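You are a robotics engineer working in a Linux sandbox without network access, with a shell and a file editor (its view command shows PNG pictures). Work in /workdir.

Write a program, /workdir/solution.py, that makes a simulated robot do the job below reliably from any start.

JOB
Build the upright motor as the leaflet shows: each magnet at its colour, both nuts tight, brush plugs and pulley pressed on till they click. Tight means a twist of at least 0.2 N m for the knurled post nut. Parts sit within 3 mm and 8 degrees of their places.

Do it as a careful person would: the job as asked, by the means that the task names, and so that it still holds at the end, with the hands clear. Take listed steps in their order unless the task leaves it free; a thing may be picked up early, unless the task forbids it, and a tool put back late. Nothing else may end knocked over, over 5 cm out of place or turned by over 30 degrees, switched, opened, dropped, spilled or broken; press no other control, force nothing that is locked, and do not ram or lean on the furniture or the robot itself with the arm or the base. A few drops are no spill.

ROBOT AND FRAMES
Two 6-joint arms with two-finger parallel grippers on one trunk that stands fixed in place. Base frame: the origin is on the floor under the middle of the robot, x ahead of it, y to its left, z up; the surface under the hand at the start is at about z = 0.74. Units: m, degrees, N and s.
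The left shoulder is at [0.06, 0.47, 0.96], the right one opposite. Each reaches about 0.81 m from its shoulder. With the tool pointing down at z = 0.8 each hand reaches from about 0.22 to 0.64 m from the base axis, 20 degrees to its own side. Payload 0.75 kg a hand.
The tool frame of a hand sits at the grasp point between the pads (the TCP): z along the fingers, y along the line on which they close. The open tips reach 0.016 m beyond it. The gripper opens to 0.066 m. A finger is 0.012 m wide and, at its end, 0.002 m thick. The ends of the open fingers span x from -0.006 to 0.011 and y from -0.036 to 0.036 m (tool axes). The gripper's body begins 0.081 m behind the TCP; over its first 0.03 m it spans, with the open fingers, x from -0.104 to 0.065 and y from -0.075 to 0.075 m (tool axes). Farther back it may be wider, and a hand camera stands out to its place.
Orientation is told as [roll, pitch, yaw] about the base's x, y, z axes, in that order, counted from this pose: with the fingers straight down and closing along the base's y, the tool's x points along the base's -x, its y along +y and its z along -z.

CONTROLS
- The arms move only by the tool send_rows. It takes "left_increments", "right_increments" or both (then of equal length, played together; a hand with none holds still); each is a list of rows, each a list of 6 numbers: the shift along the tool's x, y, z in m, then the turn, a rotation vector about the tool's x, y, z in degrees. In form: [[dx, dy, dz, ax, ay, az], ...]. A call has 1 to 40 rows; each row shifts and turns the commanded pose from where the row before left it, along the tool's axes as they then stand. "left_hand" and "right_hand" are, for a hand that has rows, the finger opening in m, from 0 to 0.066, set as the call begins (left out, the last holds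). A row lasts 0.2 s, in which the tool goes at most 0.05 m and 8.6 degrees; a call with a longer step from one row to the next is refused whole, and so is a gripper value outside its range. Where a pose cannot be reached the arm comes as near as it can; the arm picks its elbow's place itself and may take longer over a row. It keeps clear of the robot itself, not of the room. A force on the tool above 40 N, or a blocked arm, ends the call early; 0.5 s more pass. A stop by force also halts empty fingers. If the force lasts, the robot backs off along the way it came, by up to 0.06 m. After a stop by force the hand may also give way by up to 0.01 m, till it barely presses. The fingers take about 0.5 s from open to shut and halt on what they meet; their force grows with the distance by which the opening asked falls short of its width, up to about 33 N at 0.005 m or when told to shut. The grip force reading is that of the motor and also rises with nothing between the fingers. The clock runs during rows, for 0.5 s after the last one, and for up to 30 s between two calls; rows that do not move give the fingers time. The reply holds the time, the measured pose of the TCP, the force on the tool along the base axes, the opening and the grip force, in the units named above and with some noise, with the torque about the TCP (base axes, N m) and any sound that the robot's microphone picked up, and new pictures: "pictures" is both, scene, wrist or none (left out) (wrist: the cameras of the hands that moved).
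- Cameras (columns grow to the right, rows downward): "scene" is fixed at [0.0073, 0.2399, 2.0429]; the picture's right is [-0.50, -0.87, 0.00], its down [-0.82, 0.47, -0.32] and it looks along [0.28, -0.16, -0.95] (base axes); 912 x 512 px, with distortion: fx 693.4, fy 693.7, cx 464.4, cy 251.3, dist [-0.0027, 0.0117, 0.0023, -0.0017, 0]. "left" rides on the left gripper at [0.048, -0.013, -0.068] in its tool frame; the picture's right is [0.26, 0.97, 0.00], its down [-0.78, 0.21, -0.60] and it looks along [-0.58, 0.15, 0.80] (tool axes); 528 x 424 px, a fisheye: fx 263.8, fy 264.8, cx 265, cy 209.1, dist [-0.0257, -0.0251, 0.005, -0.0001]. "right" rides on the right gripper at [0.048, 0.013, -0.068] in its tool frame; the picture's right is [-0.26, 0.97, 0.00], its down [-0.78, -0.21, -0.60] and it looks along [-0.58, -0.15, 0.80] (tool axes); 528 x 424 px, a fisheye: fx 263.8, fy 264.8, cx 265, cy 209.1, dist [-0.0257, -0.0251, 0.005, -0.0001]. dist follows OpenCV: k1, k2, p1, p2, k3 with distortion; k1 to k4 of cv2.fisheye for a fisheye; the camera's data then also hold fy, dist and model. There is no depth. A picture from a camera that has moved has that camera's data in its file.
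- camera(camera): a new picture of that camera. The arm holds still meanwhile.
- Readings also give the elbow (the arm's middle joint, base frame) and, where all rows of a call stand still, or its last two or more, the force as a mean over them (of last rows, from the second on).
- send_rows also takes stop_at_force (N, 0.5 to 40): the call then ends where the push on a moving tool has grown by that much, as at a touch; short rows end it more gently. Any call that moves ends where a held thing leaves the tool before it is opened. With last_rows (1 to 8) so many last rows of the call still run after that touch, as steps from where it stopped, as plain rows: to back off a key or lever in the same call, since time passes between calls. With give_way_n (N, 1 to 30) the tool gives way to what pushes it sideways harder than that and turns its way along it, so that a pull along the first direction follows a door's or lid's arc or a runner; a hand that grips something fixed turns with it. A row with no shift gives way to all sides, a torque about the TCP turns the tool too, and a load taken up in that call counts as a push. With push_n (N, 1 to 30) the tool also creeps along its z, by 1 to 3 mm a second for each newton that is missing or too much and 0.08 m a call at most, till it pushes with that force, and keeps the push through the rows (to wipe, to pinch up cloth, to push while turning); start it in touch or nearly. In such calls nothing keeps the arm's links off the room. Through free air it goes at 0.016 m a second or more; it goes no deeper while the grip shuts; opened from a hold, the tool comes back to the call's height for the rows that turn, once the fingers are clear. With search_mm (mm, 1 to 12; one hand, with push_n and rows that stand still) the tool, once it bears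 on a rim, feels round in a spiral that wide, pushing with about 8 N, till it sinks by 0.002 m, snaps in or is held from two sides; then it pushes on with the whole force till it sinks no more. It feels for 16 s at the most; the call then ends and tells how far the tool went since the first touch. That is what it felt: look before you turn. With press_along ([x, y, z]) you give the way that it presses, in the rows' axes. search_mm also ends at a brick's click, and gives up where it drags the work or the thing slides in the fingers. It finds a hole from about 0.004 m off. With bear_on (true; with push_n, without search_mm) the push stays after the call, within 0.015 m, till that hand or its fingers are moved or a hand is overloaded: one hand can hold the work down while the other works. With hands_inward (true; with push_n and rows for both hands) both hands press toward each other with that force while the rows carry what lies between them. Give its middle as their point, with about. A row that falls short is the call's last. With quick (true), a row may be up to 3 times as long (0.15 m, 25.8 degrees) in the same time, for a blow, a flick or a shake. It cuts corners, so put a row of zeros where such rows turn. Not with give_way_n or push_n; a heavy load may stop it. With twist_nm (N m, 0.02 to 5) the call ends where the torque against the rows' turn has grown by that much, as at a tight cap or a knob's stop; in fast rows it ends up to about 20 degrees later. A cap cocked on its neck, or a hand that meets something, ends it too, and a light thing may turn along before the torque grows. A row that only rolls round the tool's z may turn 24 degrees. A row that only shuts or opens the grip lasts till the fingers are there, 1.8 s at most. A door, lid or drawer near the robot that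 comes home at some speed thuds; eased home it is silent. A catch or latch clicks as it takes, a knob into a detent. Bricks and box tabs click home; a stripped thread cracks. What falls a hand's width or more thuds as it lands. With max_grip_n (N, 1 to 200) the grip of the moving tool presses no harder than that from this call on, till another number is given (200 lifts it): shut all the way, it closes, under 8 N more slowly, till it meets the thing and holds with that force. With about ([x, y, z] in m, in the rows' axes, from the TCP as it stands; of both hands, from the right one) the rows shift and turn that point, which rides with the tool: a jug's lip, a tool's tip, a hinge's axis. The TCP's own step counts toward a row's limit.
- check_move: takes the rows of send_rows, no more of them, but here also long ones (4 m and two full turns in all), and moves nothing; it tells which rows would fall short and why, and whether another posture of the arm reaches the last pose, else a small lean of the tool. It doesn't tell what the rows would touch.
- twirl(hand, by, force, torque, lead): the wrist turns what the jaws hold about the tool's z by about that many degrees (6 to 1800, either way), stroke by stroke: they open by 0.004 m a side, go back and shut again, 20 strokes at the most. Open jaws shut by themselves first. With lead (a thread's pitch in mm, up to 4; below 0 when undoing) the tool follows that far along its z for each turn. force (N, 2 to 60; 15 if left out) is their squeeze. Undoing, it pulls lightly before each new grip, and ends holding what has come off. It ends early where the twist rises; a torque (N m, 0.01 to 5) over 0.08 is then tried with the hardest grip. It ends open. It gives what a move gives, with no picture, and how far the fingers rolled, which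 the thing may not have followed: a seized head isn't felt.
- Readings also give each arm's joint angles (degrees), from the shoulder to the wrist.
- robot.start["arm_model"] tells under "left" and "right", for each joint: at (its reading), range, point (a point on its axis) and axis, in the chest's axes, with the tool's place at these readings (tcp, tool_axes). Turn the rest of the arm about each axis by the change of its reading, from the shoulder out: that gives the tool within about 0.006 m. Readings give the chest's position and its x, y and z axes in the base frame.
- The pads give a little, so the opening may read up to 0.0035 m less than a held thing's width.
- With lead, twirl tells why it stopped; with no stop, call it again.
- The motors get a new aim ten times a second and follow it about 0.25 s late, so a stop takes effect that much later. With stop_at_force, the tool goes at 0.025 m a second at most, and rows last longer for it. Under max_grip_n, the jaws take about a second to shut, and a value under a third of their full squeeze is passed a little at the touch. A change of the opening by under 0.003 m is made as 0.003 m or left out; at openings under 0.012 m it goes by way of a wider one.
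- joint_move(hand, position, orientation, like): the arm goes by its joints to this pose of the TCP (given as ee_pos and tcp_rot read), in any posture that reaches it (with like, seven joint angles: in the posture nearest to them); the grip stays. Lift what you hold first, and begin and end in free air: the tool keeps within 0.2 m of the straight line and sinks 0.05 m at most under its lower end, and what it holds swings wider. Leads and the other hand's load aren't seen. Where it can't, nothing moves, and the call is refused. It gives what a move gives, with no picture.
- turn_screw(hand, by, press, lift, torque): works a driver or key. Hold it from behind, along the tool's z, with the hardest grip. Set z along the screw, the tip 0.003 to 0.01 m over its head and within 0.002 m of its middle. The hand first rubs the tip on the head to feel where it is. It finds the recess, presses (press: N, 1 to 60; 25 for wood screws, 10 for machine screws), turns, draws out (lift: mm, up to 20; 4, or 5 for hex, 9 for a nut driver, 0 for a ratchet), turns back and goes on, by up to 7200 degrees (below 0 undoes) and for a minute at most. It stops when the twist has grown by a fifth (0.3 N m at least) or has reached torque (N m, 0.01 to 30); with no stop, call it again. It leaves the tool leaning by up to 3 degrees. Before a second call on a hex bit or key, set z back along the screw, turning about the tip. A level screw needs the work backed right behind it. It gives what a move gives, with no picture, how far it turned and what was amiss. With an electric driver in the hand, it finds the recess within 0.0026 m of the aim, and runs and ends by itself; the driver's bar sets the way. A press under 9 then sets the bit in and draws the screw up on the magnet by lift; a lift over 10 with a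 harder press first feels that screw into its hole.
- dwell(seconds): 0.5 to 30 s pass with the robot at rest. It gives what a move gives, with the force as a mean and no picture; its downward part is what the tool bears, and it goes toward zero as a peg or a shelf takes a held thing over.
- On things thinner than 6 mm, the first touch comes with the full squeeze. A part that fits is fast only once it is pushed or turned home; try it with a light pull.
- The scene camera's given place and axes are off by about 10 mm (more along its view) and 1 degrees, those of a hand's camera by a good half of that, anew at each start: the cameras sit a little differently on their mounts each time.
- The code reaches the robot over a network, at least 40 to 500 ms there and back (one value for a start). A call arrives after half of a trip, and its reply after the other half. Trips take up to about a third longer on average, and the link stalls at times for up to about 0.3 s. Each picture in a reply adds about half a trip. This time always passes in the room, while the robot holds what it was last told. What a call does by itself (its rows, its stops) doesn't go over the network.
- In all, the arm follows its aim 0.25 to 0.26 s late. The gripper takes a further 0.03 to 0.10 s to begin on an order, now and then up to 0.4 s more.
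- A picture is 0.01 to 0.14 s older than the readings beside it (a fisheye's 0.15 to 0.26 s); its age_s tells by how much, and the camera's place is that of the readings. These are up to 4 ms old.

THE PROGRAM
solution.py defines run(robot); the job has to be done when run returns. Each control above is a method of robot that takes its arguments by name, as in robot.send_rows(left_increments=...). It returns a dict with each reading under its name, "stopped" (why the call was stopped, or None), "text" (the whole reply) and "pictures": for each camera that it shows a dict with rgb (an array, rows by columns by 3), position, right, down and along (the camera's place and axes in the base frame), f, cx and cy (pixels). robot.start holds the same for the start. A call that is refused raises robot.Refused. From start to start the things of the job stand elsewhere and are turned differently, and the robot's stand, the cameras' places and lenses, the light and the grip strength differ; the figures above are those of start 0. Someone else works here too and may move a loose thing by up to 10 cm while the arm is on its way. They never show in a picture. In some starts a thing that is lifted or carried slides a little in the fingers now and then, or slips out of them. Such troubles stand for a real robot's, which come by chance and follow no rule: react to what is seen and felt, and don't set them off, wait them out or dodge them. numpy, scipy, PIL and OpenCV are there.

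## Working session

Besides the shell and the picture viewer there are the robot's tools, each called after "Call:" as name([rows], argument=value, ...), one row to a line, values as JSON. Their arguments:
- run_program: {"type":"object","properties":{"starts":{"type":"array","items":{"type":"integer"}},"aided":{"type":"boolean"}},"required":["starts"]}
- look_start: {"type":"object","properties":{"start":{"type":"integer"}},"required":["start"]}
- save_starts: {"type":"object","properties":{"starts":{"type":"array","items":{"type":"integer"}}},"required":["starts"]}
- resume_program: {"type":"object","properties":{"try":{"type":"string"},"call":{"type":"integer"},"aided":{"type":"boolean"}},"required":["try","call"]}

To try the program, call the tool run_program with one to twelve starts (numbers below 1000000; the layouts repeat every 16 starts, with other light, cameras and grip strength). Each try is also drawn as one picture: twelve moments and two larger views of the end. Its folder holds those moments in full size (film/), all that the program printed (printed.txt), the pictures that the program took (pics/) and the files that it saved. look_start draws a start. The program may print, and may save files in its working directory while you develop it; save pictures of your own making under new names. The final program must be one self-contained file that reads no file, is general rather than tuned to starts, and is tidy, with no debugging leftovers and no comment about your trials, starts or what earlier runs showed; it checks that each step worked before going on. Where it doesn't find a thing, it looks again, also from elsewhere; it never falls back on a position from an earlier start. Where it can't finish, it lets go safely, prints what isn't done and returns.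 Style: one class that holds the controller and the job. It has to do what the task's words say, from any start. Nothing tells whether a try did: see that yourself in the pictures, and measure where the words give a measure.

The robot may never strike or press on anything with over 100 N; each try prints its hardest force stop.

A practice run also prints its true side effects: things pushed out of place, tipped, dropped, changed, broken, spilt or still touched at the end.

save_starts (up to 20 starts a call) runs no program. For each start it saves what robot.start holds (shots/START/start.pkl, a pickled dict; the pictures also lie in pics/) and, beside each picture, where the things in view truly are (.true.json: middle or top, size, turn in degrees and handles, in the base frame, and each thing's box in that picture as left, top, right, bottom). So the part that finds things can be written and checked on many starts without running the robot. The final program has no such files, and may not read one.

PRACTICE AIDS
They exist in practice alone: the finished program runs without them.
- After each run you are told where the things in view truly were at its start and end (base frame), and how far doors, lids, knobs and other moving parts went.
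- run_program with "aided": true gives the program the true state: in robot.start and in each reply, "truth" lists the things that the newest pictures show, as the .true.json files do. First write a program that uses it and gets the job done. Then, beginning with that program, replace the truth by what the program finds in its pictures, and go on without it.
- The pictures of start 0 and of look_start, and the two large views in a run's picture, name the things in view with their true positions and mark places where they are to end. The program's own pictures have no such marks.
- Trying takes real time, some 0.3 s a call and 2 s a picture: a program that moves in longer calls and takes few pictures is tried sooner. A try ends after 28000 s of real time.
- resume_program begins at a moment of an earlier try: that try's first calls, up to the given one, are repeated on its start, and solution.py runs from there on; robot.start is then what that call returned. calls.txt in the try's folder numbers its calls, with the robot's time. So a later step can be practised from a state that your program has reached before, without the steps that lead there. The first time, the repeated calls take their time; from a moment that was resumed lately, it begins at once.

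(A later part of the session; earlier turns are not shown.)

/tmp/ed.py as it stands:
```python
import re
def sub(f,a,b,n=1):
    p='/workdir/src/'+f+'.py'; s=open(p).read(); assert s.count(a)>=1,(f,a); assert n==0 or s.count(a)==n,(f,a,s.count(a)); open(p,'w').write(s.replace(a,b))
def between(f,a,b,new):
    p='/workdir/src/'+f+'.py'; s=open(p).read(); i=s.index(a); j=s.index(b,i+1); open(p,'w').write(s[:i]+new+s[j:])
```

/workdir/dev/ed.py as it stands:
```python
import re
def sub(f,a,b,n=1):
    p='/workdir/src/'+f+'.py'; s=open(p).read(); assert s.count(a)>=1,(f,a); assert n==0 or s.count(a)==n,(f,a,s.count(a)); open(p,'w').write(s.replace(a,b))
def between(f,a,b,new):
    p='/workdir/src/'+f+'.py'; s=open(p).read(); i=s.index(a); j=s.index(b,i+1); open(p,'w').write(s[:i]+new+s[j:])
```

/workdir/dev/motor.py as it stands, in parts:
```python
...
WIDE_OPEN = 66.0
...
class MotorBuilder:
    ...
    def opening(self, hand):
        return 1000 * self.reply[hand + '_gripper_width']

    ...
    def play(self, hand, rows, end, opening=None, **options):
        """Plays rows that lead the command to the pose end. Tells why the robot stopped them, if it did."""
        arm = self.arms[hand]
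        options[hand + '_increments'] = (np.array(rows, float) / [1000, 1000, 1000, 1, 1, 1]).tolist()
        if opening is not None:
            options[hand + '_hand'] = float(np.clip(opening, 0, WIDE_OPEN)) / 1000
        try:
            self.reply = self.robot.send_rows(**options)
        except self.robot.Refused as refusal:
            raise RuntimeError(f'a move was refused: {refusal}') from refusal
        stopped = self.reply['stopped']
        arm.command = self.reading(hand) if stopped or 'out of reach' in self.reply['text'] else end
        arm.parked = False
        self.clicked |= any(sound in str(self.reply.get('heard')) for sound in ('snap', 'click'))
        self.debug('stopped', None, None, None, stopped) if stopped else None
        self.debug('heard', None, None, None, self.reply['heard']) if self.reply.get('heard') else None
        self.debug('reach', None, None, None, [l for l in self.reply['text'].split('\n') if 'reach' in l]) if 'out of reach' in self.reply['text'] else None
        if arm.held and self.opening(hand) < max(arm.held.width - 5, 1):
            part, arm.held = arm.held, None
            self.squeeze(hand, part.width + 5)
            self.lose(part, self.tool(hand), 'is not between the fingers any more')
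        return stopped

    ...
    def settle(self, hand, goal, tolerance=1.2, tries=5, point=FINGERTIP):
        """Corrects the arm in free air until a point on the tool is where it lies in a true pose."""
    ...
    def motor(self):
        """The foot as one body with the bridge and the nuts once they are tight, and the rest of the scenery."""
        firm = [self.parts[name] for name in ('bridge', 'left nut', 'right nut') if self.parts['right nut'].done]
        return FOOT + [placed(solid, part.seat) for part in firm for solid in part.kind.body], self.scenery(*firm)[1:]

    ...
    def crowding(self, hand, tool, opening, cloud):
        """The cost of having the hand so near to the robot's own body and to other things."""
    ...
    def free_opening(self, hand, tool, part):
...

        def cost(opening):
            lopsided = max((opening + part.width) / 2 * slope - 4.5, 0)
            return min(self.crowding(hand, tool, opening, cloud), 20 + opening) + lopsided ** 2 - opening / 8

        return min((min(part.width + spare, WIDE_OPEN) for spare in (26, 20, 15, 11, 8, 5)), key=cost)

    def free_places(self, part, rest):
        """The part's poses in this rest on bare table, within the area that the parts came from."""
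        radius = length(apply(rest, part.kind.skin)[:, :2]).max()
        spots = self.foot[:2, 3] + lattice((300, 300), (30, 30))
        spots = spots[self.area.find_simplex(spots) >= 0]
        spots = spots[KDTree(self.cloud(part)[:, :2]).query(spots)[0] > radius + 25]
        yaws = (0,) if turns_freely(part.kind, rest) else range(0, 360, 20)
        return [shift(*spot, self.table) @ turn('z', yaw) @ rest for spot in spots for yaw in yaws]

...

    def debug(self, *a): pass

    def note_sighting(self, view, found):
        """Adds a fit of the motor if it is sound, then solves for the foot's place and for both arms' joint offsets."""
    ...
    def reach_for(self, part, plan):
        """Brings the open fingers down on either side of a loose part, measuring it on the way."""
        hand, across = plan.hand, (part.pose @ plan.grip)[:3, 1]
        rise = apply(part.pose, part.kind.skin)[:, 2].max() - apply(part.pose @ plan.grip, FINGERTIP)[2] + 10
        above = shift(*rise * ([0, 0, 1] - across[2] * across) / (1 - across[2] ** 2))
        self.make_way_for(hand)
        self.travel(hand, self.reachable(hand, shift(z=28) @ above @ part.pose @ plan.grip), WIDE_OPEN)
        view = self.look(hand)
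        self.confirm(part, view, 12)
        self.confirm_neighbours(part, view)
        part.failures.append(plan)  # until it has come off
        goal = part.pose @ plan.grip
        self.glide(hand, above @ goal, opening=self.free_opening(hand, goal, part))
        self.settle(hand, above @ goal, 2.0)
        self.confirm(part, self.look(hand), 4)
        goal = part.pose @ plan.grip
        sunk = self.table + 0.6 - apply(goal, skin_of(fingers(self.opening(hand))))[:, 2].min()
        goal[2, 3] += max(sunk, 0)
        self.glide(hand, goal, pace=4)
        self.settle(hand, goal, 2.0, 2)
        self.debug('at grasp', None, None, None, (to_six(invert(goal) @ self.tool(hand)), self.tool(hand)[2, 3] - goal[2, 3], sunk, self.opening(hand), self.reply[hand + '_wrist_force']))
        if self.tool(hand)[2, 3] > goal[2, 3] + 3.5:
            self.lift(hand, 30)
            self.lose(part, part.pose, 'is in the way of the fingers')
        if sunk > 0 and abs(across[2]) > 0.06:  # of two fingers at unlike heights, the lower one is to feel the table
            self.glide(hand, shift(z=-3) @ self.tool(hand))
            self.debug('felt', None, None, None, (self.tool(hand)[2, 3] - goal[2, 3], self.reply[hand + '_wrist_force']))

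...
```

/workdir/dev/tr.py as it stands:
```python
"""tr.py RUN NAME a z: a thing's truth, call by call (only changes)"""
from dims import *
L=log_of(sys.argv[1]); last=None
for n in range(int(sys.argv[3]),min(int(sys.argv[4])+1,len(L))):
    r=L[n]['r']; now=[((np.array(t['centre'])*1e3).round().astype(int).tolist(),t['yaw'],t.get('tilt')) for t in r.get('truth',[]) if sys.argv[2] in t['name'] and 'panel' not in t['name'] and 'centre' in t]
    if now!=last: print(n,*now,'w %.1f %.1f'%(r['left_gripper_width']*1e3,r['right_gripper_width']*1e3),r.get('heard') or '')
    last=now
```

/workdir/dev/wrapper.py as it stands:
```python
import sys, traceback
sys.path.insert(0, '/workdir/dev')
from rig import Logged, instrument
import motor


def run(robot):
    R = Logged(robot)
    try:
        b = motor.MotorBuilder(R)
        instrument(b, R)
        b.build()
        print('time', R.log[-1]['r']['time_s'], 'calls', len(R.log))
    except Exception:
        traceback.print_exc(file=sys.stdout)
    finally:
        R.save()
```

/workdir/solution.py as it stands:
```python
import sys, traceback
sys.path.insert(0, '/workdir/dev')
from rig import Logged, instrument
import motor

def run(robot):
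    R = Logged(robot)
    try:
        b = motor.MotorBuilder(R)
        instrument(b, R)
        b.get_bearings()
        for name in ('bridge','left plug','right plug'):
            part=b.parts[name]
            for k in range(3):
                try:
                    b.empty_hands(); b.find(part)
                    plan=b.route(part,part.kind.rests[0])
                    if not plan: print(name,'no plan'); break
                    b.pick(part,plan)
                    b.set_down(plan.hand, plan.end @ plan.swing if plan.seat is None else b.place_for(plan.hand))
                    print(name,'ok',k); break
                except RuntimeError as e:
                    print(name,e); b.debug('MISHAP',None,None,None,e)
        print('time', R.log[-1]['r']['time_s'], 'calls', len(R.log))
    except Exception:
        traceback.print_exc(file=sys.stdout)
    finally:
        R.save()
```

Call:
run_program(starts=[12,28,44,13,45,29], aided=true)

```text
start 12: the program ran to its end; ended at 276 s after 84 calls; force stops 0; side effects: none; picture: runs/037_start12/film.png
truly, at the start (base frame, m): steel yoke ring middle [0.541, 0.241, 0.756], turned -108.0 degrees; red magnet middle [0.392, 0.115, 0.759], turned -14.0 degrees; blue magnet middle [0.312, -0.136, 0.759], turned -79.0 degrees; copper armature middle [0.478, 0.114, 0.789], turned -38.0 degrees; white thrust collar middle [0.29, -0.212, 0.744], turned 1.0 degrees; brown bearing bridge middle [0.577, 0.056, 0.744], turned -115.0 degrees; knurled post nut middle [0.489, -0.192, 0.746], turned 13.0 degrees; knurled post nut middle [0.347, -0.236, 0.746], turned -175.0 degrees; black brush plug middle [0.661, -0.253, 0.746], turned -118.0 degrees; black brush plug middle [0.54, -0.253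, 0.746], turned -159.0 degrees; yellow drive pulley middle [0.464, -0.241, 0.746], turned -115.0 degrees; motor foot middle [0.45, -0.04, 0.786], turned -90.0 degrees; blue mailer right inner wall middle [0.427, 0.286, 0.741], turned to 0.0 degrees (shut 90.0, open 0.0); blue mailer right wall top middle [0.427, 0.32, 0.741], turned to 0.0 degrees (shut 90.0, open 0.0); drilled parts block middle [0.585, -0.14, 0.751], turned -90.0 degrees; blue mailer right front ear middle [0.335, 0.363, 0.741], turned to -0.0 degrees (shut 90.0, open 0.0)
truly, at the end (base frame, m): steel yoke ring middle [0.541, 0.241, 0.756], turned -108.0 degrees; red magnet middle [0.392, 0.115, 0.759], turned -14.0 degrees; blue magnet middle [0.312, -0.136, 0.759], turned -79.0 degrees; copper armature middle [0.478, 0.114, 0.789], turned -38.0 degrees; white thrust collar middle [0.29, -0.212, 0.744], turned 1.0 degrees; brown bearing bridge middle [0.577, 0.056, 0.744], turned -115.0 degrees; knurled post nut middle [0.489, -0.192, 0.746], turned 13.0 degrees; knurled post nut middle [0.347, -0.236, 0.746], turned -175.0 degrees; black brush plug middle [0.535, -0.253, 0.747], turned -151.0 degrees; black brush plug middle [0.329, -0.072, 0.747], turned -30.0 degrees; yellow drive pulley middle [0.464, -0.241, 0.746], turned -115.0 degrees; drilled parts block middle [0.585, -0.14, 0.751], turned -90.0 degrees; motor foot middle [0.45, -0.04, 0.786], turned -90.0 degrees; blue mailer right front ear middle [0.335, 0.363, 0.741], turned to -0.0 degrees (shut 90.0, open 0.0); blue mailer front wall middle [0.334, 0.495, 0.741], turned to 0.0 degrees (shut 90.0, open 0.0); blue mailer right outer wall middle [0.427, 0.355, 0.741], turned to 0.0 degrees (shut 90.0, open 0.0)
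truly, parts that move: blue mailer right inner wall turns from 90 (shut) to 0 (open) degrees: 0 at the start, 0 to 0 on the way, 0 at the end; blue mailer right wall top turns from 90 (shut) to 0 (open) degrees: 0 at the start, 0 to 0 on the way, 0 at the end; blue mailer right front ear turns from 90 (shut) to 0 (open) degrees: -0 at the start, -0 to -0 on the way, -0 at the end; blue mailer right outer wall turns from 90 (shut) to 0 (open) degrees: 0 at the start, 0 to 0 on the way, 0 at the end; blue mailer front wall turns from 90 (shut) to 0 (open) degrees: 0 at the start, 0 to 0 on the way, 0 at the end; blue mailer right back ear turns from 90 (shut) to 0 (open) degrees: 0 at the start, 0 to 0 on the way, 0 at the end; blue mailer right lid wing turns from 90 (shut) to 0 (open) degrees: 0 at the start, 0 to 0 on the way, 0 at the end
bridge no plan
left plug ok 0
right plug ok 0
time 276.1 calls 85

start 28: the program ran to its end; ended at 284 s after 87 calls; force stops 0; side effects: none; picture: runs/037_start28/film.png
truly, at the start (base frame, m): steel yoke ring middle [0.541, 0.241, 0.756], turned -108.0 degrees; red magnet middle [0.392, 0.115, 0.759], turned -14.0 degrees; blue magnet middle [0.312, -0.136, 0.759], turned -79.0 degrees; copper armature middle [0.478, 0.114, 0.789], turned -38.0 degrees; white thrust collar middle [0.29, -0.212, 0.744], turned 1.0 degrees; brown bearing bridge middle [0.577, 0.056, 0.744], turned -115.0 degrees; knurled post nut middle [0.489, -0.192, 0.746], turned 13.0 degrees; knurled post nut middle [0.347, -0.236, 0.746], turned -175.0 degrees; black brush plug middle [0.661, -0.253, 0.746], turned -118.0 degrees; black brush plug middle [0.54, -0.253, 0.746], turned -159.0 degrees; yellow drive pulley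 middle [0.464, -0.241, 0.746], turned -115.0 degrees; drilled parts block middle [0.585, -0.14, 0.751], turned -90.0 degrees; motor foot middle [0.45, -0.04, 0.786], turned -90.0 degrees; yellow panel plug middle [0.59, -0.602, 0.746], turned -90.0 degrees; blue mailer right inner wall middle [0.427, 0.286, 0.741], turned to 0.0 degrees (shut 90.0, open 0.0)
truly, at the end (base frame, m): steel yoke ring middle [0.541, 0.241, 0.756], turned -108.0 degrees; red magnet middle [0.392, 0.115, 0.759], turned -14.0 degrees; blue magnet middle [0.312, -0.136, 0.759], turned -79.0 degrees; copper armature middle [0.478, 0.114, 0.789], turned -38.0 degrees; white thrust collar middle [0.29, -0.212, 0.744], turned 1.0 degrees; brown bearing bridge middle [0.577, 0.056, 0.744], turned -115.0 degrees; knurled post nut middle [0.489, -0.192, 0.746], turned 13.0 degrees; knurled post nut middle [0.347, -0.236, 0.746], turned -175.0 degrees; black brush plug middle [0.418, -0.16, 0.747], turned 49.0 degrees; black brush plug middle [0.33, -0.071, 0.747], turned -30.0 degrees; yellow drive pulley middle [0.464, -0.241, 0.746], turned -115.0 degrees; motor foot middle [0.45, -0.04, 0.786], turned -90.0 degrees; blue mailer right front ear middle [0.335, 0.363, 0.741], turned to -0.0 degrees (shut 90.0, open 0.0); drilled parts block middle [0.585, -0.14, 0.751], turned -90.0 degrees; blue mailer front wall middle [0.334, 0.495, 0.741], turned to 0.0 degrees (shut 90.0, open 0.0); blue mailer right outer wall middle [0.427, 0.355, 0.741], turned to 0.0 degrees (shut 90.0, open 0.0)
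truly, parts that move: blue mailer right inner wall turns from 90 (shut) to 0 (open) degrees: 0 at the start, 0 to 0 on the way, 0 at the end; blue mailer right front ear turns from 90 (shut) to 0 (open) degrees: -0 at the start, -0 to -0 on the way, -0 at the end; blue mailer right wall top turns from 90 (shut) to 0 (open) degrees: 0 at the start, 0 to 0 on the way, 0 at the end; blue mailer right outer wall turns from 90 (shut) to 0 (open) degrees: 0 at the start, 0 to 0 on the way, 0 at the end; blue mailer front wall turns from 90 (shut) to 0 (open) degrees: 0 at the start, 0 to 0 on the way, 0 at the end; blue mailer right back ear turns from 90 (shut) to 0 (open) degrees: 0 at the start, 0 to 0 on the way, 0 at the end; blue mailer right lid wing turns from 90 (shut) to 0 (open) degrees: 0 at the start, 0 to 0 on the way, 0 at the end
bridge no plan
left plug ok 0
right plug ok 0
time 284.0 calls 88

start 44: the program ran to its end; ended at 278 s after 89 calls; force stops 0; side effects: none; picture: runs/037_start44/film.png
truly, at the start (base frame, m): steel yoke ring middle [0.54, 0.241, 0.756], turned -108.0 degrees; red magnet middle [0.392, 0.115, 0.759], turned -14.0 degrees; blue magnet middle [0.312, -0.136, 0.759], turned -79.0 degrees; copper armature middle [0.478, 0.115, 0.789], turned -38.0 degrees; white thrust collar middle [0.29, -0.212, 0.744], turned 1.0 degrees; brown bearing bridge middle [0.577, 0.057, 0.744], turned -115.0 degrees; knurled post nut middle [0.489, -0.192, 0.746], turned 13.0 degrees; knurled post nut middle [0.347, -0.236, 0.746], turned -175.0 degrees; black brush plug middle [0.661, -0.253, 0.746], turned -118.0 degrees; black brush plug middle [0.54, -0.253, 0.746], turned -159.0 degrees; yellow drive pulley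 middle [0.464, -0.241, 0.746], turned -115.0 degrees; motor foot middle [0.45, -0.04, 0.786], turned -90.0 degrees; blue mailer right inner wall middle [0.427, 0.286, 0.741], turned to 0.0 degrees (shut 90.0, open 0.0); drilled parts block middle [0.585, -0.14, 0.751], turned -90.0 degrees; blue mailer right wall top middle [0.427, 0.32, 0.741], turned to 0.0 degrees (shut 90.0, open 0.0); blue mailer right front ear middle [0.335, 0.363, 0.741], turned to -0.0 degrees (shut 90.0, open 0.0)
truly, at the end (base frame, m): steel yoke ring middle [0.54, 0.241, 0.756], turned -108.0 degrees; red magnet middle [0.392, 0.115, 0.759], turned -14.0 degrees; blue magnet middle [0.312, -0.136, 0.759], turned -79.0 degrees; copper armature middle [0.478, 0.115, 0.789], turned -38.0 degrees; white thrust collar middle [0.29, -0.212, 0.744], turned 1.0 degrees; brown bearing bridge middle [0.577, 0.057, 0.744], turned -115.0 degrees; knurled post nut middle [0.489, -0.192, 0.746], turned 13.0 degrees; knurled post nut middle [0.347, -0.236, 0.746], turned -175.0 degrees; black brush plug middle [0.54, -0.25, 0.747], turned 30.0 degrees; black brush plug middle [0.326, -0.071, 0.747], turned 150.0 degrees; yellow drive pulley middle [0.464, -0.241, 0.746], turned -115.0 degrees; drilled parts block middle [0.585, -0.14, 0.751], turned -90.0 degrees; motor foot middle [0.45, -0.04, 0.786], turned -90.0 degrees; blue mailer right front ear middle [0.335, 0.363, 0.741], turned to -0.0 degrees (shut 90.0, open 0.0); blue mailer front wall middle [0.334, 0.495, 0.741], turned to 0.0 degrees (shut 90.0, open 0.0); blue mailer right outer wall middle [0.427, 0.355, 0.741], turned to 0.0 degrees (shut 90.0, open 0.0)
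truly, parts that move: blue mailer right inner wall turns from 90 (shut) to 0 (open) degrees: 0 at the start, 0 to 0 on the way, 0 at the end; blue mailer right wall top turns from 90 (shut) to 0 (open) degrees: 0 at the start, 0 to 0 on the way, 0 at the end; blue mailer right front ear turns from 90 (shut) to 0 (open) degrees: -0 at the start, -0 to -0 on the way, -0 at the end; blue mailer right outer wall turns from 90 (shut) to 0 (open) degrees: 0 at the start, 0 to 0 on the way, 0 at the end; blue mailer front wall turns from 90 (shut) to 0 (open) degrees: 0 at the start, 0 to 0 on the way, 0 at the end; blue mailer right back ear turns from 90 (shut) to 0 (open) degrees: 0 at the start, 0 to 0 on the way, 0 at the end; blue mailer right lid wing turns from 90 (shut) to 0 (open) degrees: 0 at the start, 0 to 0 on the way, 0 at the end
bridge no plan
left plug ok 0
right plug ok 0
time 277.7 calls 90

start 13: the program ran to its end; ended at 380 s after 128 calls; force stops 0; side effects: none; picture: runs/037_start13/film.png
truly, at the start (base frame, m): steel yoke ring middle [0.481, 0.305, 0.756], turned 70.0 degrees; red magnet middle [0.411, 0.301, 0.759], turned -25.0 degrees; blue magnet middle [0.383, 0.246, 0.759], turned 140.0 degrees; copper armature middle [0.442, 0.219, 0.789], turned 11.0 degrees; white thrust collar middle [0.434, 0.006, 0.744], turned -47.0 degrees; brown bearing bridge middle [0.636, 0.235, 0.744], turned -106.0 degrees; knurled post nut middle [0.408, 0.079, 0.746], turned -29.0 degrees; knurled post nut middle [0.426, -0.046, 0.746], turned -65.0 degrees; black brush plug middle [0.492, 0.002, 0.746], turned -137.0 degrees; black brush plug middle [0.662, -0.088, 0.746], turned -25.0 degrees; yellow drive pulley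 middle [0.506, -0.063, 0.746], turned -150.0 degrees; motor foot middle [0.5, 0.11, 0.786], turned -90.0 degrees; blue mailer right inner wall middle [0.477, 0.436, 0.741], turned to 0.0 degrees (shut 90.0, open 0.0); blue mailer right wall top middle [0.477, 0.47, 0.741], turned to 0.0 degrees (shut 90.0, open 0.0); blue mailer right outer wall middle [0.477, 0.505, 0.741], turned to 0.0 degrees (shut 90.0, open 0.0); blue mailer right front ear middle [0.385, 0.513, 0.741], turned to -0.0 degrees (shut 90.0, open 0.0)
truly, at the end (base frame, m): steel yoke ring middle [0.481, 0.305, 0.756], turned 70.0 degrees; blue magnet middle [0.383, 0.246, 0.759], turned 140.0 degrees; copper armature middle [0.442, 0.219, 0.789], turned 11.0 degrees; white thrust collar middle [0.434, 0.006, 0.744], turned -47.0 degrees; brown bearing bridge middle [0.686, 0.211, 0.744], turned -117.0 degrees; knurled post nut middle [0.408, 0.079, 0.746], turned -29.0 degrees; knurled post nut middle [0.426, -0.046, 0.746], turned -65.0 degrees; black brush plug middle [0.41, 0.142, 0.746], turned 150.0 degrees; black brush plug middle [0.664, -0.087, 0.746], turned 63.0 degrees; yellow drive pulley middle [0.506, -0.063, 0.746], turned -150.0 degrees; motor foot middle [0.5, 0.11, 0.786], turned -90.0 degrees; drilled parts block middle [0.635, 0.01, 0.751], turned -90.0 degrees; blue mailer right inner wall middle [0.477, 0.436, 0.741], turned to 0.0 degrees (shut 90.0, open 0.0); blue mailer right wall top middle [0.477, 0.47, 0.741], turned to 0.0 degrees (shut 90.0, open 0.0); blue mailer right outer wall middle [0.477, 0.505, 0.741], turned to 0.0 degrees (shut 90.0, open 0.0); blue mailer right front ear middle [0.385, 0.513, 0.741], turned to -0.0 degrees (shut 90.0, open 0.0)
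truly, parts that move: blue mailer right inner wall turns from 90 (shut) to 0 (open) degrees: 0 at the start, 0 to 0 on the way, 0 at the end; blue mailer right wall top turns from 90 (shut) to 0 (open) degrees: 0 at the start, 0 to 0 on the way, 0 at the end; blue mailer right outer wall turns from 90 (shut) to 0 (open) degrees: 0 at the start, 0 to 0 on the way, 0 at the end; blue mailer right front ear turns from 90 (shut) to 0 (open) degrees: -0 at the start, -0 to -0 on the way, -0 at the end; blue mailer front wall turns from 90 (shut) to 0 (open) degrees: 0 at the start, 0 to 0 on the way, 0 at the end; blue mailer right back ear turns from 90 (shut) to 0 (open) degrees: 0 at the start, 0 to 0 on the way, 0 at the end; blue mailer right lid wing turns from 90 (shut) to 0 (open) degrees: 0 at the start, 0 to 0 on the way, 0 at the end
bridge the bridge was not gripped well
bridge the bridge was not gripped well
bridge no plan
left plug ok 0
right plug ok 0
time 380.3 calls 129

start 45: the program ran to its end; ended at 325 s after 108 calls; force stops 0; side effects: none; picture: runs/037_start45/film.png
truly, at the start (base frame, m): steel yoke ring middle [0.481, 0.305, 0.756], turned 70.0 degrees; red magnet middle [0.411, 0.301, 0.759], turned -25.0 degrees; blue magnet middle [0.383, 0.246, 0.759], turned 140.0 degrees; copper armature middle [0.442, 0.219, 0.789], turned 11.0 degrees; white thrust collar middle [0.434, 0.006, 0.744], turned -47.0 degrees; brown bearing bridge middle [0.636, 0.235, 0.744], turned -106.0 degrees; knurled post nut middle [0.408, 0.079, 0.746], turned -29.0 degrees; knurled post nut middle [0.426, -0.046, 0.746], turned -65.0 degrees; black brush plug middle [0.492, 0.002, 0.746], turned -137.0 degrees; black brush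 plug middle [0.662, -0.088, 0.746], turned -25.0 degrees; yellow drive pulley middle [0.506, -0.063, 0.746], turned -150.0 degrees; motor foot middle [0.5, 0.11, 0.786], turned -90.0 degrees; blue mailer right inner wall middle [0.477, 0.436, 0.741], turned to 0.0 degrees (shut 90.0, open 0.0); blue mailer right wall top middle [0.477, 0.47, 0.741], turned to 0.0 degrees (shut 90.0, open 0.0); blue mailer right front ear middle [0.385, 0.513, 0.741], turned to -0.0 degrees (shut 90.0, open 0.0); blue mailer right outer wall middle [0.477, 0.505, 0.741], turned to 0.0 degrees (shut 90.0, open 0.0)
truly, at the end (base frame, m): steel yoke ring middle [0.481, 0.305, 0.756], turned 70.0 degrees; red magnet middle [0.411, 0.301, 0.759], turned -25.0 degrees; blue magnet middle [0.383, 0.246, 0.759], turned 140.0 degrees; copper armature middle [0.442, 0.219, 0.789], turned 11.0 degrees; white thrust collar middle [0.434, 0.006, 0.744], turned -47.0 degrees; brown bearing bridge middle [0.592, 0.261, 0.744], turned -21.0 degrees; knurled post nut middle [0.408, 0.079, 0.746], turned -29.0 degrees; knurled post nut middle [0.426, -0.046, 0.746], turned -65.0 degrees; black brush plug middle [0.41, 0.142, 0.746], turned 150.0 degrees; black brush plug middle [0.662, -0.089, 0.747], turned 64.0 degrees; yellow drive pulley middle [0.506, -0.063, 0.746], turned -150.0 degrees; drilled parts block middle [0.635, 0.01, 0.751], turned -90.0 degrees; motor foot middle [0.5, 0.11, 0.786], turned -90.0 degrees; leaflet middle [0.831, 0.127, 0.873], turned -91.0 degrees; blue mailer right front ear middle [0.385, 0.513, 0.741], turned to -0.0 degrees (shut 90.0, open 0.0); blue mailer right inner wall middle [0.477, 0.436, 0.741], turned to 0.0 degrees (shut 90.0, open 0.0)
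truly, parts that move: blue mailer right inner wall turns from 90 (shut) to 0 (open) degrees: 0 at the start, 0 to 0 on the way, 0 at the end; blue mailer right wall top turns from 90 (shut) to 0 (open) degrees: 0 at the start, 0 to 0 on the way, 0 at the end; blue mailer right front ear turns from 90 (shut) to 0 (open) degrees: -0 at the start, -0 to -0 on the way, -0 at the end; blue mailer right outer wall turns from 90 (shut) to 0 (open) degrees: 0 at the start, 0 to 0 on the way, 0 at the end; blue mailer front wall turns from 90 (shut) to 0 (open) degrees: 0 at the start, 0 to 0 on the way, 0 at the end; blue mailer right back ear turns from 90 (shut) to 0 (open) degrees: 0 at the start, 0 to 0 on the way, 0 at the end; blue mailer right lid wing turns from 90 (shut) to 0 (open) degrees: 0 at the start, 0 to 0 on the way, 0 at the end
bridge ok 0
left plug ok 0
right plug ok 0
time 324.4 calls 109

start 29: the program ran to its end; ended at 310 s after 104 calls; force stops 0; side effects: none; picture: runs/037_start29/film.png
truly, at the start (base frame, m): steel yoke ring middle [0.481, 0.305, 0.756], turned 70.0 degrees; red magnet middle [0.411, 0.301, 0.759], turned -25.0 degrees; blue magnet middle [0.383, 0.246, 0.759], turned 140.0 degrees; copper armature middle [0.442, 0.219, 0.789], turned 11.0 degrees; white thrust collar middle [0.434, 0.006, 0.744], turned -47.0 degrees; brown bearing bridge middle [0.636, 0.235, 0.744], turned -106.0 degrees; knurled post nut middle [0.408, 0.079, 0.746], turned -29.0 degrees; knurled post nut middle [0.426, -0.046, 0.746], turned -65.0 degrees; black brush plug middle [0.492, 0.002, 0.746], turned -137.0 degrees; black brush plug middle [0.662, -0.088, 0.746], turned -25.0 degrees; yellow drive pulley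 middle [0.506, -0.063, 0.746], turned -150.0 degrees; motor foot middle [0.5, 0.11, 0.786], turned -90.0 degrees; blue mailer right inner wall middle [0.477, 0.436, 0.741], turned to 0.0 degrees (shut 90.0, open 0.0); blue mailer right wall top middle [0.477, 0.47, 0.741], turned to 0.0 degrees (shut 90.0, open 0.0); blue mailer right front ear middle [0.385, 0.513, 0.741], turned to -0.0 degrees (shut 90.0, open 0.0); blue mailer right outer wall middle [0.477, 0.505, 0.741], turned to 0.0 degrees (shut 90.0, open 0.0)
truly, at the end (base frame, m): steel yoke ring middle [0.481, 0.305, 0.756], turned 70.0 degrees; red magnet middle [0.411, 0.301, 0.759], turned -25.0 degrees; blue magnet middle [0.383, 0.246, 0.759], turned 140.0 degrees; copper armature middle [0.442, 0.219, 0.789], turned 11.0 degrees; white thrust collar middle [0.434, 0.006, 0.744], turned -47.0 degrees; brown bearing bridge middle [0.59, 0.26, 0.744], turned -20.0 degrees; knurled post nut middle [0.408, 0.079, 0.746], turned -29.0 degrees; knurled post nut middle [0.426, -0.046, 0.746], turned -65.0 degrees; black brush plug middle [0.418, 0.138, 0.746], turned -30.0 degrees; black brush plug middle [0.664, -0.088, 0.746], turned 62.0 degrees; yellow drive pulley middle [0.506, -0.063, 0.746], turned -150.0 degrees; drilled parts block middle [0.635, 0.01, 0.751], turned -90.0 degrees; motor foot middle [0.5, 0.11, 0.786], turned -90.0 degrees; leaflet middle [0.831, 0.127, 0.873], turned -91.0 degrees; blue mailer right front ear middle [0.385, 0.513, 0.741], turned to -0.0 degrees (shut 90.0, open 0.0); blue mailer right inner wall middle [0.477, 0.436, 0.741], turned to 0.0 degrees (shut 90.0, open 0.0)
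truly, parts that move: blue mailer right inner wall turns from 90 (shut) to 0 (open) degrees: 0 at the start, 0 to 0 on the way, 0 at the end; blue mailer right wall top turns from 90 (shut) to 0 (open) degrees: 0 at the start, 0 to 0 on the way, 0 at the end; blue mailer right front ear turns from 90 (shut) to 0 (open) degrees: -0 at the start, -0 to -0 on the way, -0 at the end; blue mailer right outer wall turns from 90 (shut) to 0 (open) degrees: 0 at the start, 0 to 0 on the way, 0 at the end; blue mailer front wall turns from 90 (shut) to 0 (open) degrees: 0 at the start, 0 to 0 on the way, 0 at the end; blue mailer right back ear turns from 90 (shut) to 0 (open) degrees: 0 at the start, 0 to 0 on the way, 0 at the end; blue mailer right lid wing turns from 90 (shut) to 0 (open) degrees: 0 at the start, 0 to 0 on the way, 0 at the end
bridge ok 0
left plug ok 0
right plug ok 0
time 309.9 calls 105
```

```bash
cd /workdir && for r in 13 45 29; do W=190 dev/g 037_start$r 0 999 "route|held|shut|grasp|felt|MISHAP|rest|unsett" | head -$([ $r = 13 ] && echo 22 || echo 8); echo; done; ./py dev/tr.py 037_start13 bridge 48 80; for r in 036_start13 036_start29 036_start45; do W=190 dev/g $r 40 58 "shut|grasp|rest|unsett"; done
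```

```text
46 route bridge [('l', 3.9), ('l', 2.0), ('l', 0.1), ('l', 0.4)] 10.0 10.0 28
48 rest sup 0.76 n 273 bridge [0.22 -0.53 -0.73 -0. 0. -0.33]
50 rest sup 0.81 n 276 bridge [0.96 0.6 -1.22 -0. 0. 0.]
51 at grasp [-0.26 -1.84 -0.31 0.31 0.04 -0.2] -0.02 2.69 33.0 [-11.3, 3.6, 3.2]
52 felt -0.43 [-11.5, 3.0, 5.1]
53 shut 0.0 25.5 [-1.7, 1.0, 1.8]
54 MISHAP the bridge was not gripped well
63 route bridge [('l', 5.7), ('l', 2.7), ('l', 0.1), ('l', 0.4)] 22.27 22.27 28
65 rest sup 0.93 n 217 bridge [0.25 -0.41 -0.52 0. 0. -0.41]
71 unsettled [0.4 -0.02 0.28 0.11 0.11 0.21]
72 rest sup 0.93 n 214 bridge [0.74 -0.02 -0.69 -0. 0. 0.08]
73 at grasp [-0.38 0.81 -0.88 -0.36 -0.3 -0.16] 0.8 5.19 33.0 [-10.9, 5.9, 4.1]
74 felt 0.58 [-11.2, 6.5, 6.2]
75 shut 0.0 25.3 [0.6, 0.0, 1.6]
76 MISHAP the bridge was not gripped well
85 route left plug [('r', 15.7), ('r', 6.7)] 42.74 60.0 13
89 rest sup 0.89 n 122 left plug [0.25 -0.51 -0.73 0.69 0.43 0.]
93 rest sup 0.88 n 116 left plug [0.2 -0.46 -0.19 -0.28 -0.17 -0.]
95 at grasp [-0.6 -0. -0.19 -0.29 0.37 -0.05] 0.4 4.59 18.2 [-10.4, -7.7, 4.9]
96 felt 0.31 [-9.4, -9.1, 7.2]
97 shut 11.2 32.9 [-9.0, -8.5, 5.6]
99 held sup 0.70 n 77 [1.37 -0.01 -0. 0.19 -0. 0.28] loose [1.37 -0.06 0.49] slide -0.0 False

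46 route bridge [('l', 3.9), ('l', 2.0), ('l', 0.1), ('l', 0.4)] 10.0 10.0 28
48 rest sup 0.86 n 273 bridge [0.59 -0.11 -0.57 -0. 0. -0.29]
51 rest sup 0.80 n 276 bridge [0.65 0.25 -0.86 -0. -0. -0.03]
53 at grasp [-0.99 0.05 0.36 -0.28 0.09 0.24] -0.34 3.09 33.0 [-3.8, 0.9, 2.3]
54 felt -2.14 [-11.7, 3.6, 5.0]
55 shut 27.8 32.9 [-12.1, 2.9, 4.7]
57 held sup 0.80 n 258 [-0.49 -0.55 0. -0.26 -0.01 -1.09] loose [-1.22 -0.36 1.92] slide 0.0 False
60 held sup 0.78 n 259 [0.11 0.12 -0. 0.03 -0.01 0.15] loose [-0.72 0.33 1.21] slide 0.0 False

47 route bridge [('l', 3.9), ('l', 2.0), ('l', 0.1), ('l', 0.4)] 10.0 10.0 28
49 rest sup 0.78 n 271 bridge [0.17 -0.54 -0.42 0. 0. -0.3]
52 rest sup 0.74 n 275 bridge [0.41 0.22 -0.85 -0. 0. -0.06]
54 at grasp [-0.61 -0.57 1.78 -0.35 0.16 0.05] -1.85 3.0 33.1 [-4.6, 2.6, 2.2]
55 felt -1.95 [-5.3, 3.6, 5.5]
56 shut 27.8 33.0 [-10.4, 3.0, 4.9]
58 held sup 0.70 n 261 [-0.12 -0.55 0. -0.29 -0. -1.] loose [-0.88 -0.43 2.44] slide -0.0 False
61 held sup 0.80 n 261 [0.04 0.04 -0. -0.02 -0.01 0.08] loose [-0.78 0.17 1.4] slide 0.0 False

48 ([636, 235, 744], -106.0, 0) w 65.9 65.9 
51 ([636, 235, 744], -107.0, 0) w 33.0 65.9 
52 ([638, 235, 745], -107.0, 6) w 33.0 65.9 
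53 ([648, 230, 744], -115.0, 0) w 0.0 65.9 
54 ([665, 219, 744], -134.0, 0) w 32.6 65.9 
73 ([666, 219, 744], -132.0, 0) w 33.0 65.9 
74 ([667, 218, 745], -132.0, 3) w 33.0 65.9 
75 ([686, 211, 744], -117.0, 0) w 0.0 65.9 
48 rest sup 0.79 n 274 bridge [0.36 -0.57 -0.48 0. 0. -0.22]
53 rest sup 0.75 n 278 bridge [0.82 0.06 -1.22 -0. 0. -0.05]
54 at grasp [-1.37 -0.09 -0.85 -0.08 0.01 0.02]
55 shut 27.8 33.7
48 rest sup 0.80 n 272 bridge [-0.24 -0.22 -0.5 0. 0. -0.18]
50 rest sup 0.75 n 276 bridge [0.73 -0.19 -0.72 0. 0. 0.07]
51 at grasp [0.48 -0.64 -0.86 0.14 0.06 0.08]
52 shut 27.8 32.4
48 rest sup 0.88 n 274 bridge [0.38 -0.08 -0.49 0. 0. -0.33]
50 rest sup 0.81 n 267 bridge [0.29 0.05 -0.85 0. 0. 0.11]
51 at grasp [0.09 -0.4 -0.76 0. -0.09 -0.07]
52 shut 27.8 32.8
```

```bash
cd /workdir && cat > /tmp/e.py <<'E'
from ed import *
between('e_control',"        def cost(opening):","    def free_places","""        def cost(opening):
            lopsided = max((opening + part.width) / 2 * slope - 4.5, 0)
            return (min(self.crowding(hand, tool, opening, cloud), 20 + opening) + lopsided ** 2
                    - 1.8 * np.log(opening - part.width))

        return min((min(part.width + spare, WIDE_OPEN) for spare in (26, 20, 15, 11, 8, 5)), key=cost)

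""")
sub('g_handling',"""        self.settle(hand, above @ goal, 2.0)
""","""        tolerance = np.clip((self.opening(hand) - part.width) / 6, 1.2, 2)
        self.settle(hand, above @ goal, tolerance)
""")
sub('g_handling',"self.settle(hand, goal, 2.0, 2)","self.settle(hand, goal, tolerance, 2)")
E
./py /tmp/e.py && ./build && ./py dev/fake.py 6 2>&1 | tail -2
cat > dev/strip.py <<'E'
"""dev/motor.py -> final.py without the debug hooks"""
import re, ast
s=open('/workdir/dev/motor.py').read()
s=s.replace("    def debug(self, *a): pass\n\n","")
s=''.join(l for l in s.splitlines(True) if not l.strip().startswith('self.debug('))
assert 'debug' not in s
ast.parse(s); open('/workdir/dev/final.py','w').write(s.rstrip()+'\n'); print(len(s.splitlines()),'lines; longest',max(map(len,s.splitlines())))
E
./py dev/strip.py; grep -l "not where it was" runs/*/debug.txt | wc -l; grep -h "MISHAP" runs/0[3]*/debug.txt | cut -d' ' -f3- | cut -c1-70 | sort | uniq -c | sort -rn | head -30; cp dev/wrapper.py solution.py
```

```text
time 948.400000000002 calls 385
calls 384 time 948 /tmp/tmpbz1mnuko
1671 lines; longest 145
12
     17 the red magnet is nowhere to be seen
     11 no arm can take the bridge to its place
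      9 the blue magnet is nowhere to be seen
      8 the bridge was not gripped well
      6 the right plug does not go in
      6 the red magnet has turned between the fingers
      5 the motor foot is nowhere to be seen
      4 the right plug was not gripped well
      4 the red magnet is not where it was
      4 the armature does not go in
      3 the right plug is not where it was
      3 the red magnet is not between the fingers any more
      2 the ring cannot be made out between the fingers
      2 the blue magnet has turned between the fingers
      1 the ring is not where it was
      1 the right arm was stopped in row 1 (right hand): the force on the tool
      1 the red magnet stands 5 mm above its seat
      1 the red magnet is not on its seat
      1 the red magnet cannot be made out between the fingers
      1 the parts block is not where it was
      1 the motor foot is not where it was
      1 the left plug is not where it was
      1 the left arm was stopped in row 5 (left hand): the force on the tool p
      1 the bridge does not go in
      1 the bridge cannot be made out between the fingers
      1 the blue magnet is not where it was
      1 the blue magnet is not between the fingers any more
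      1 the armature is not where it was
      1 the armature is not between the fingers any more
```

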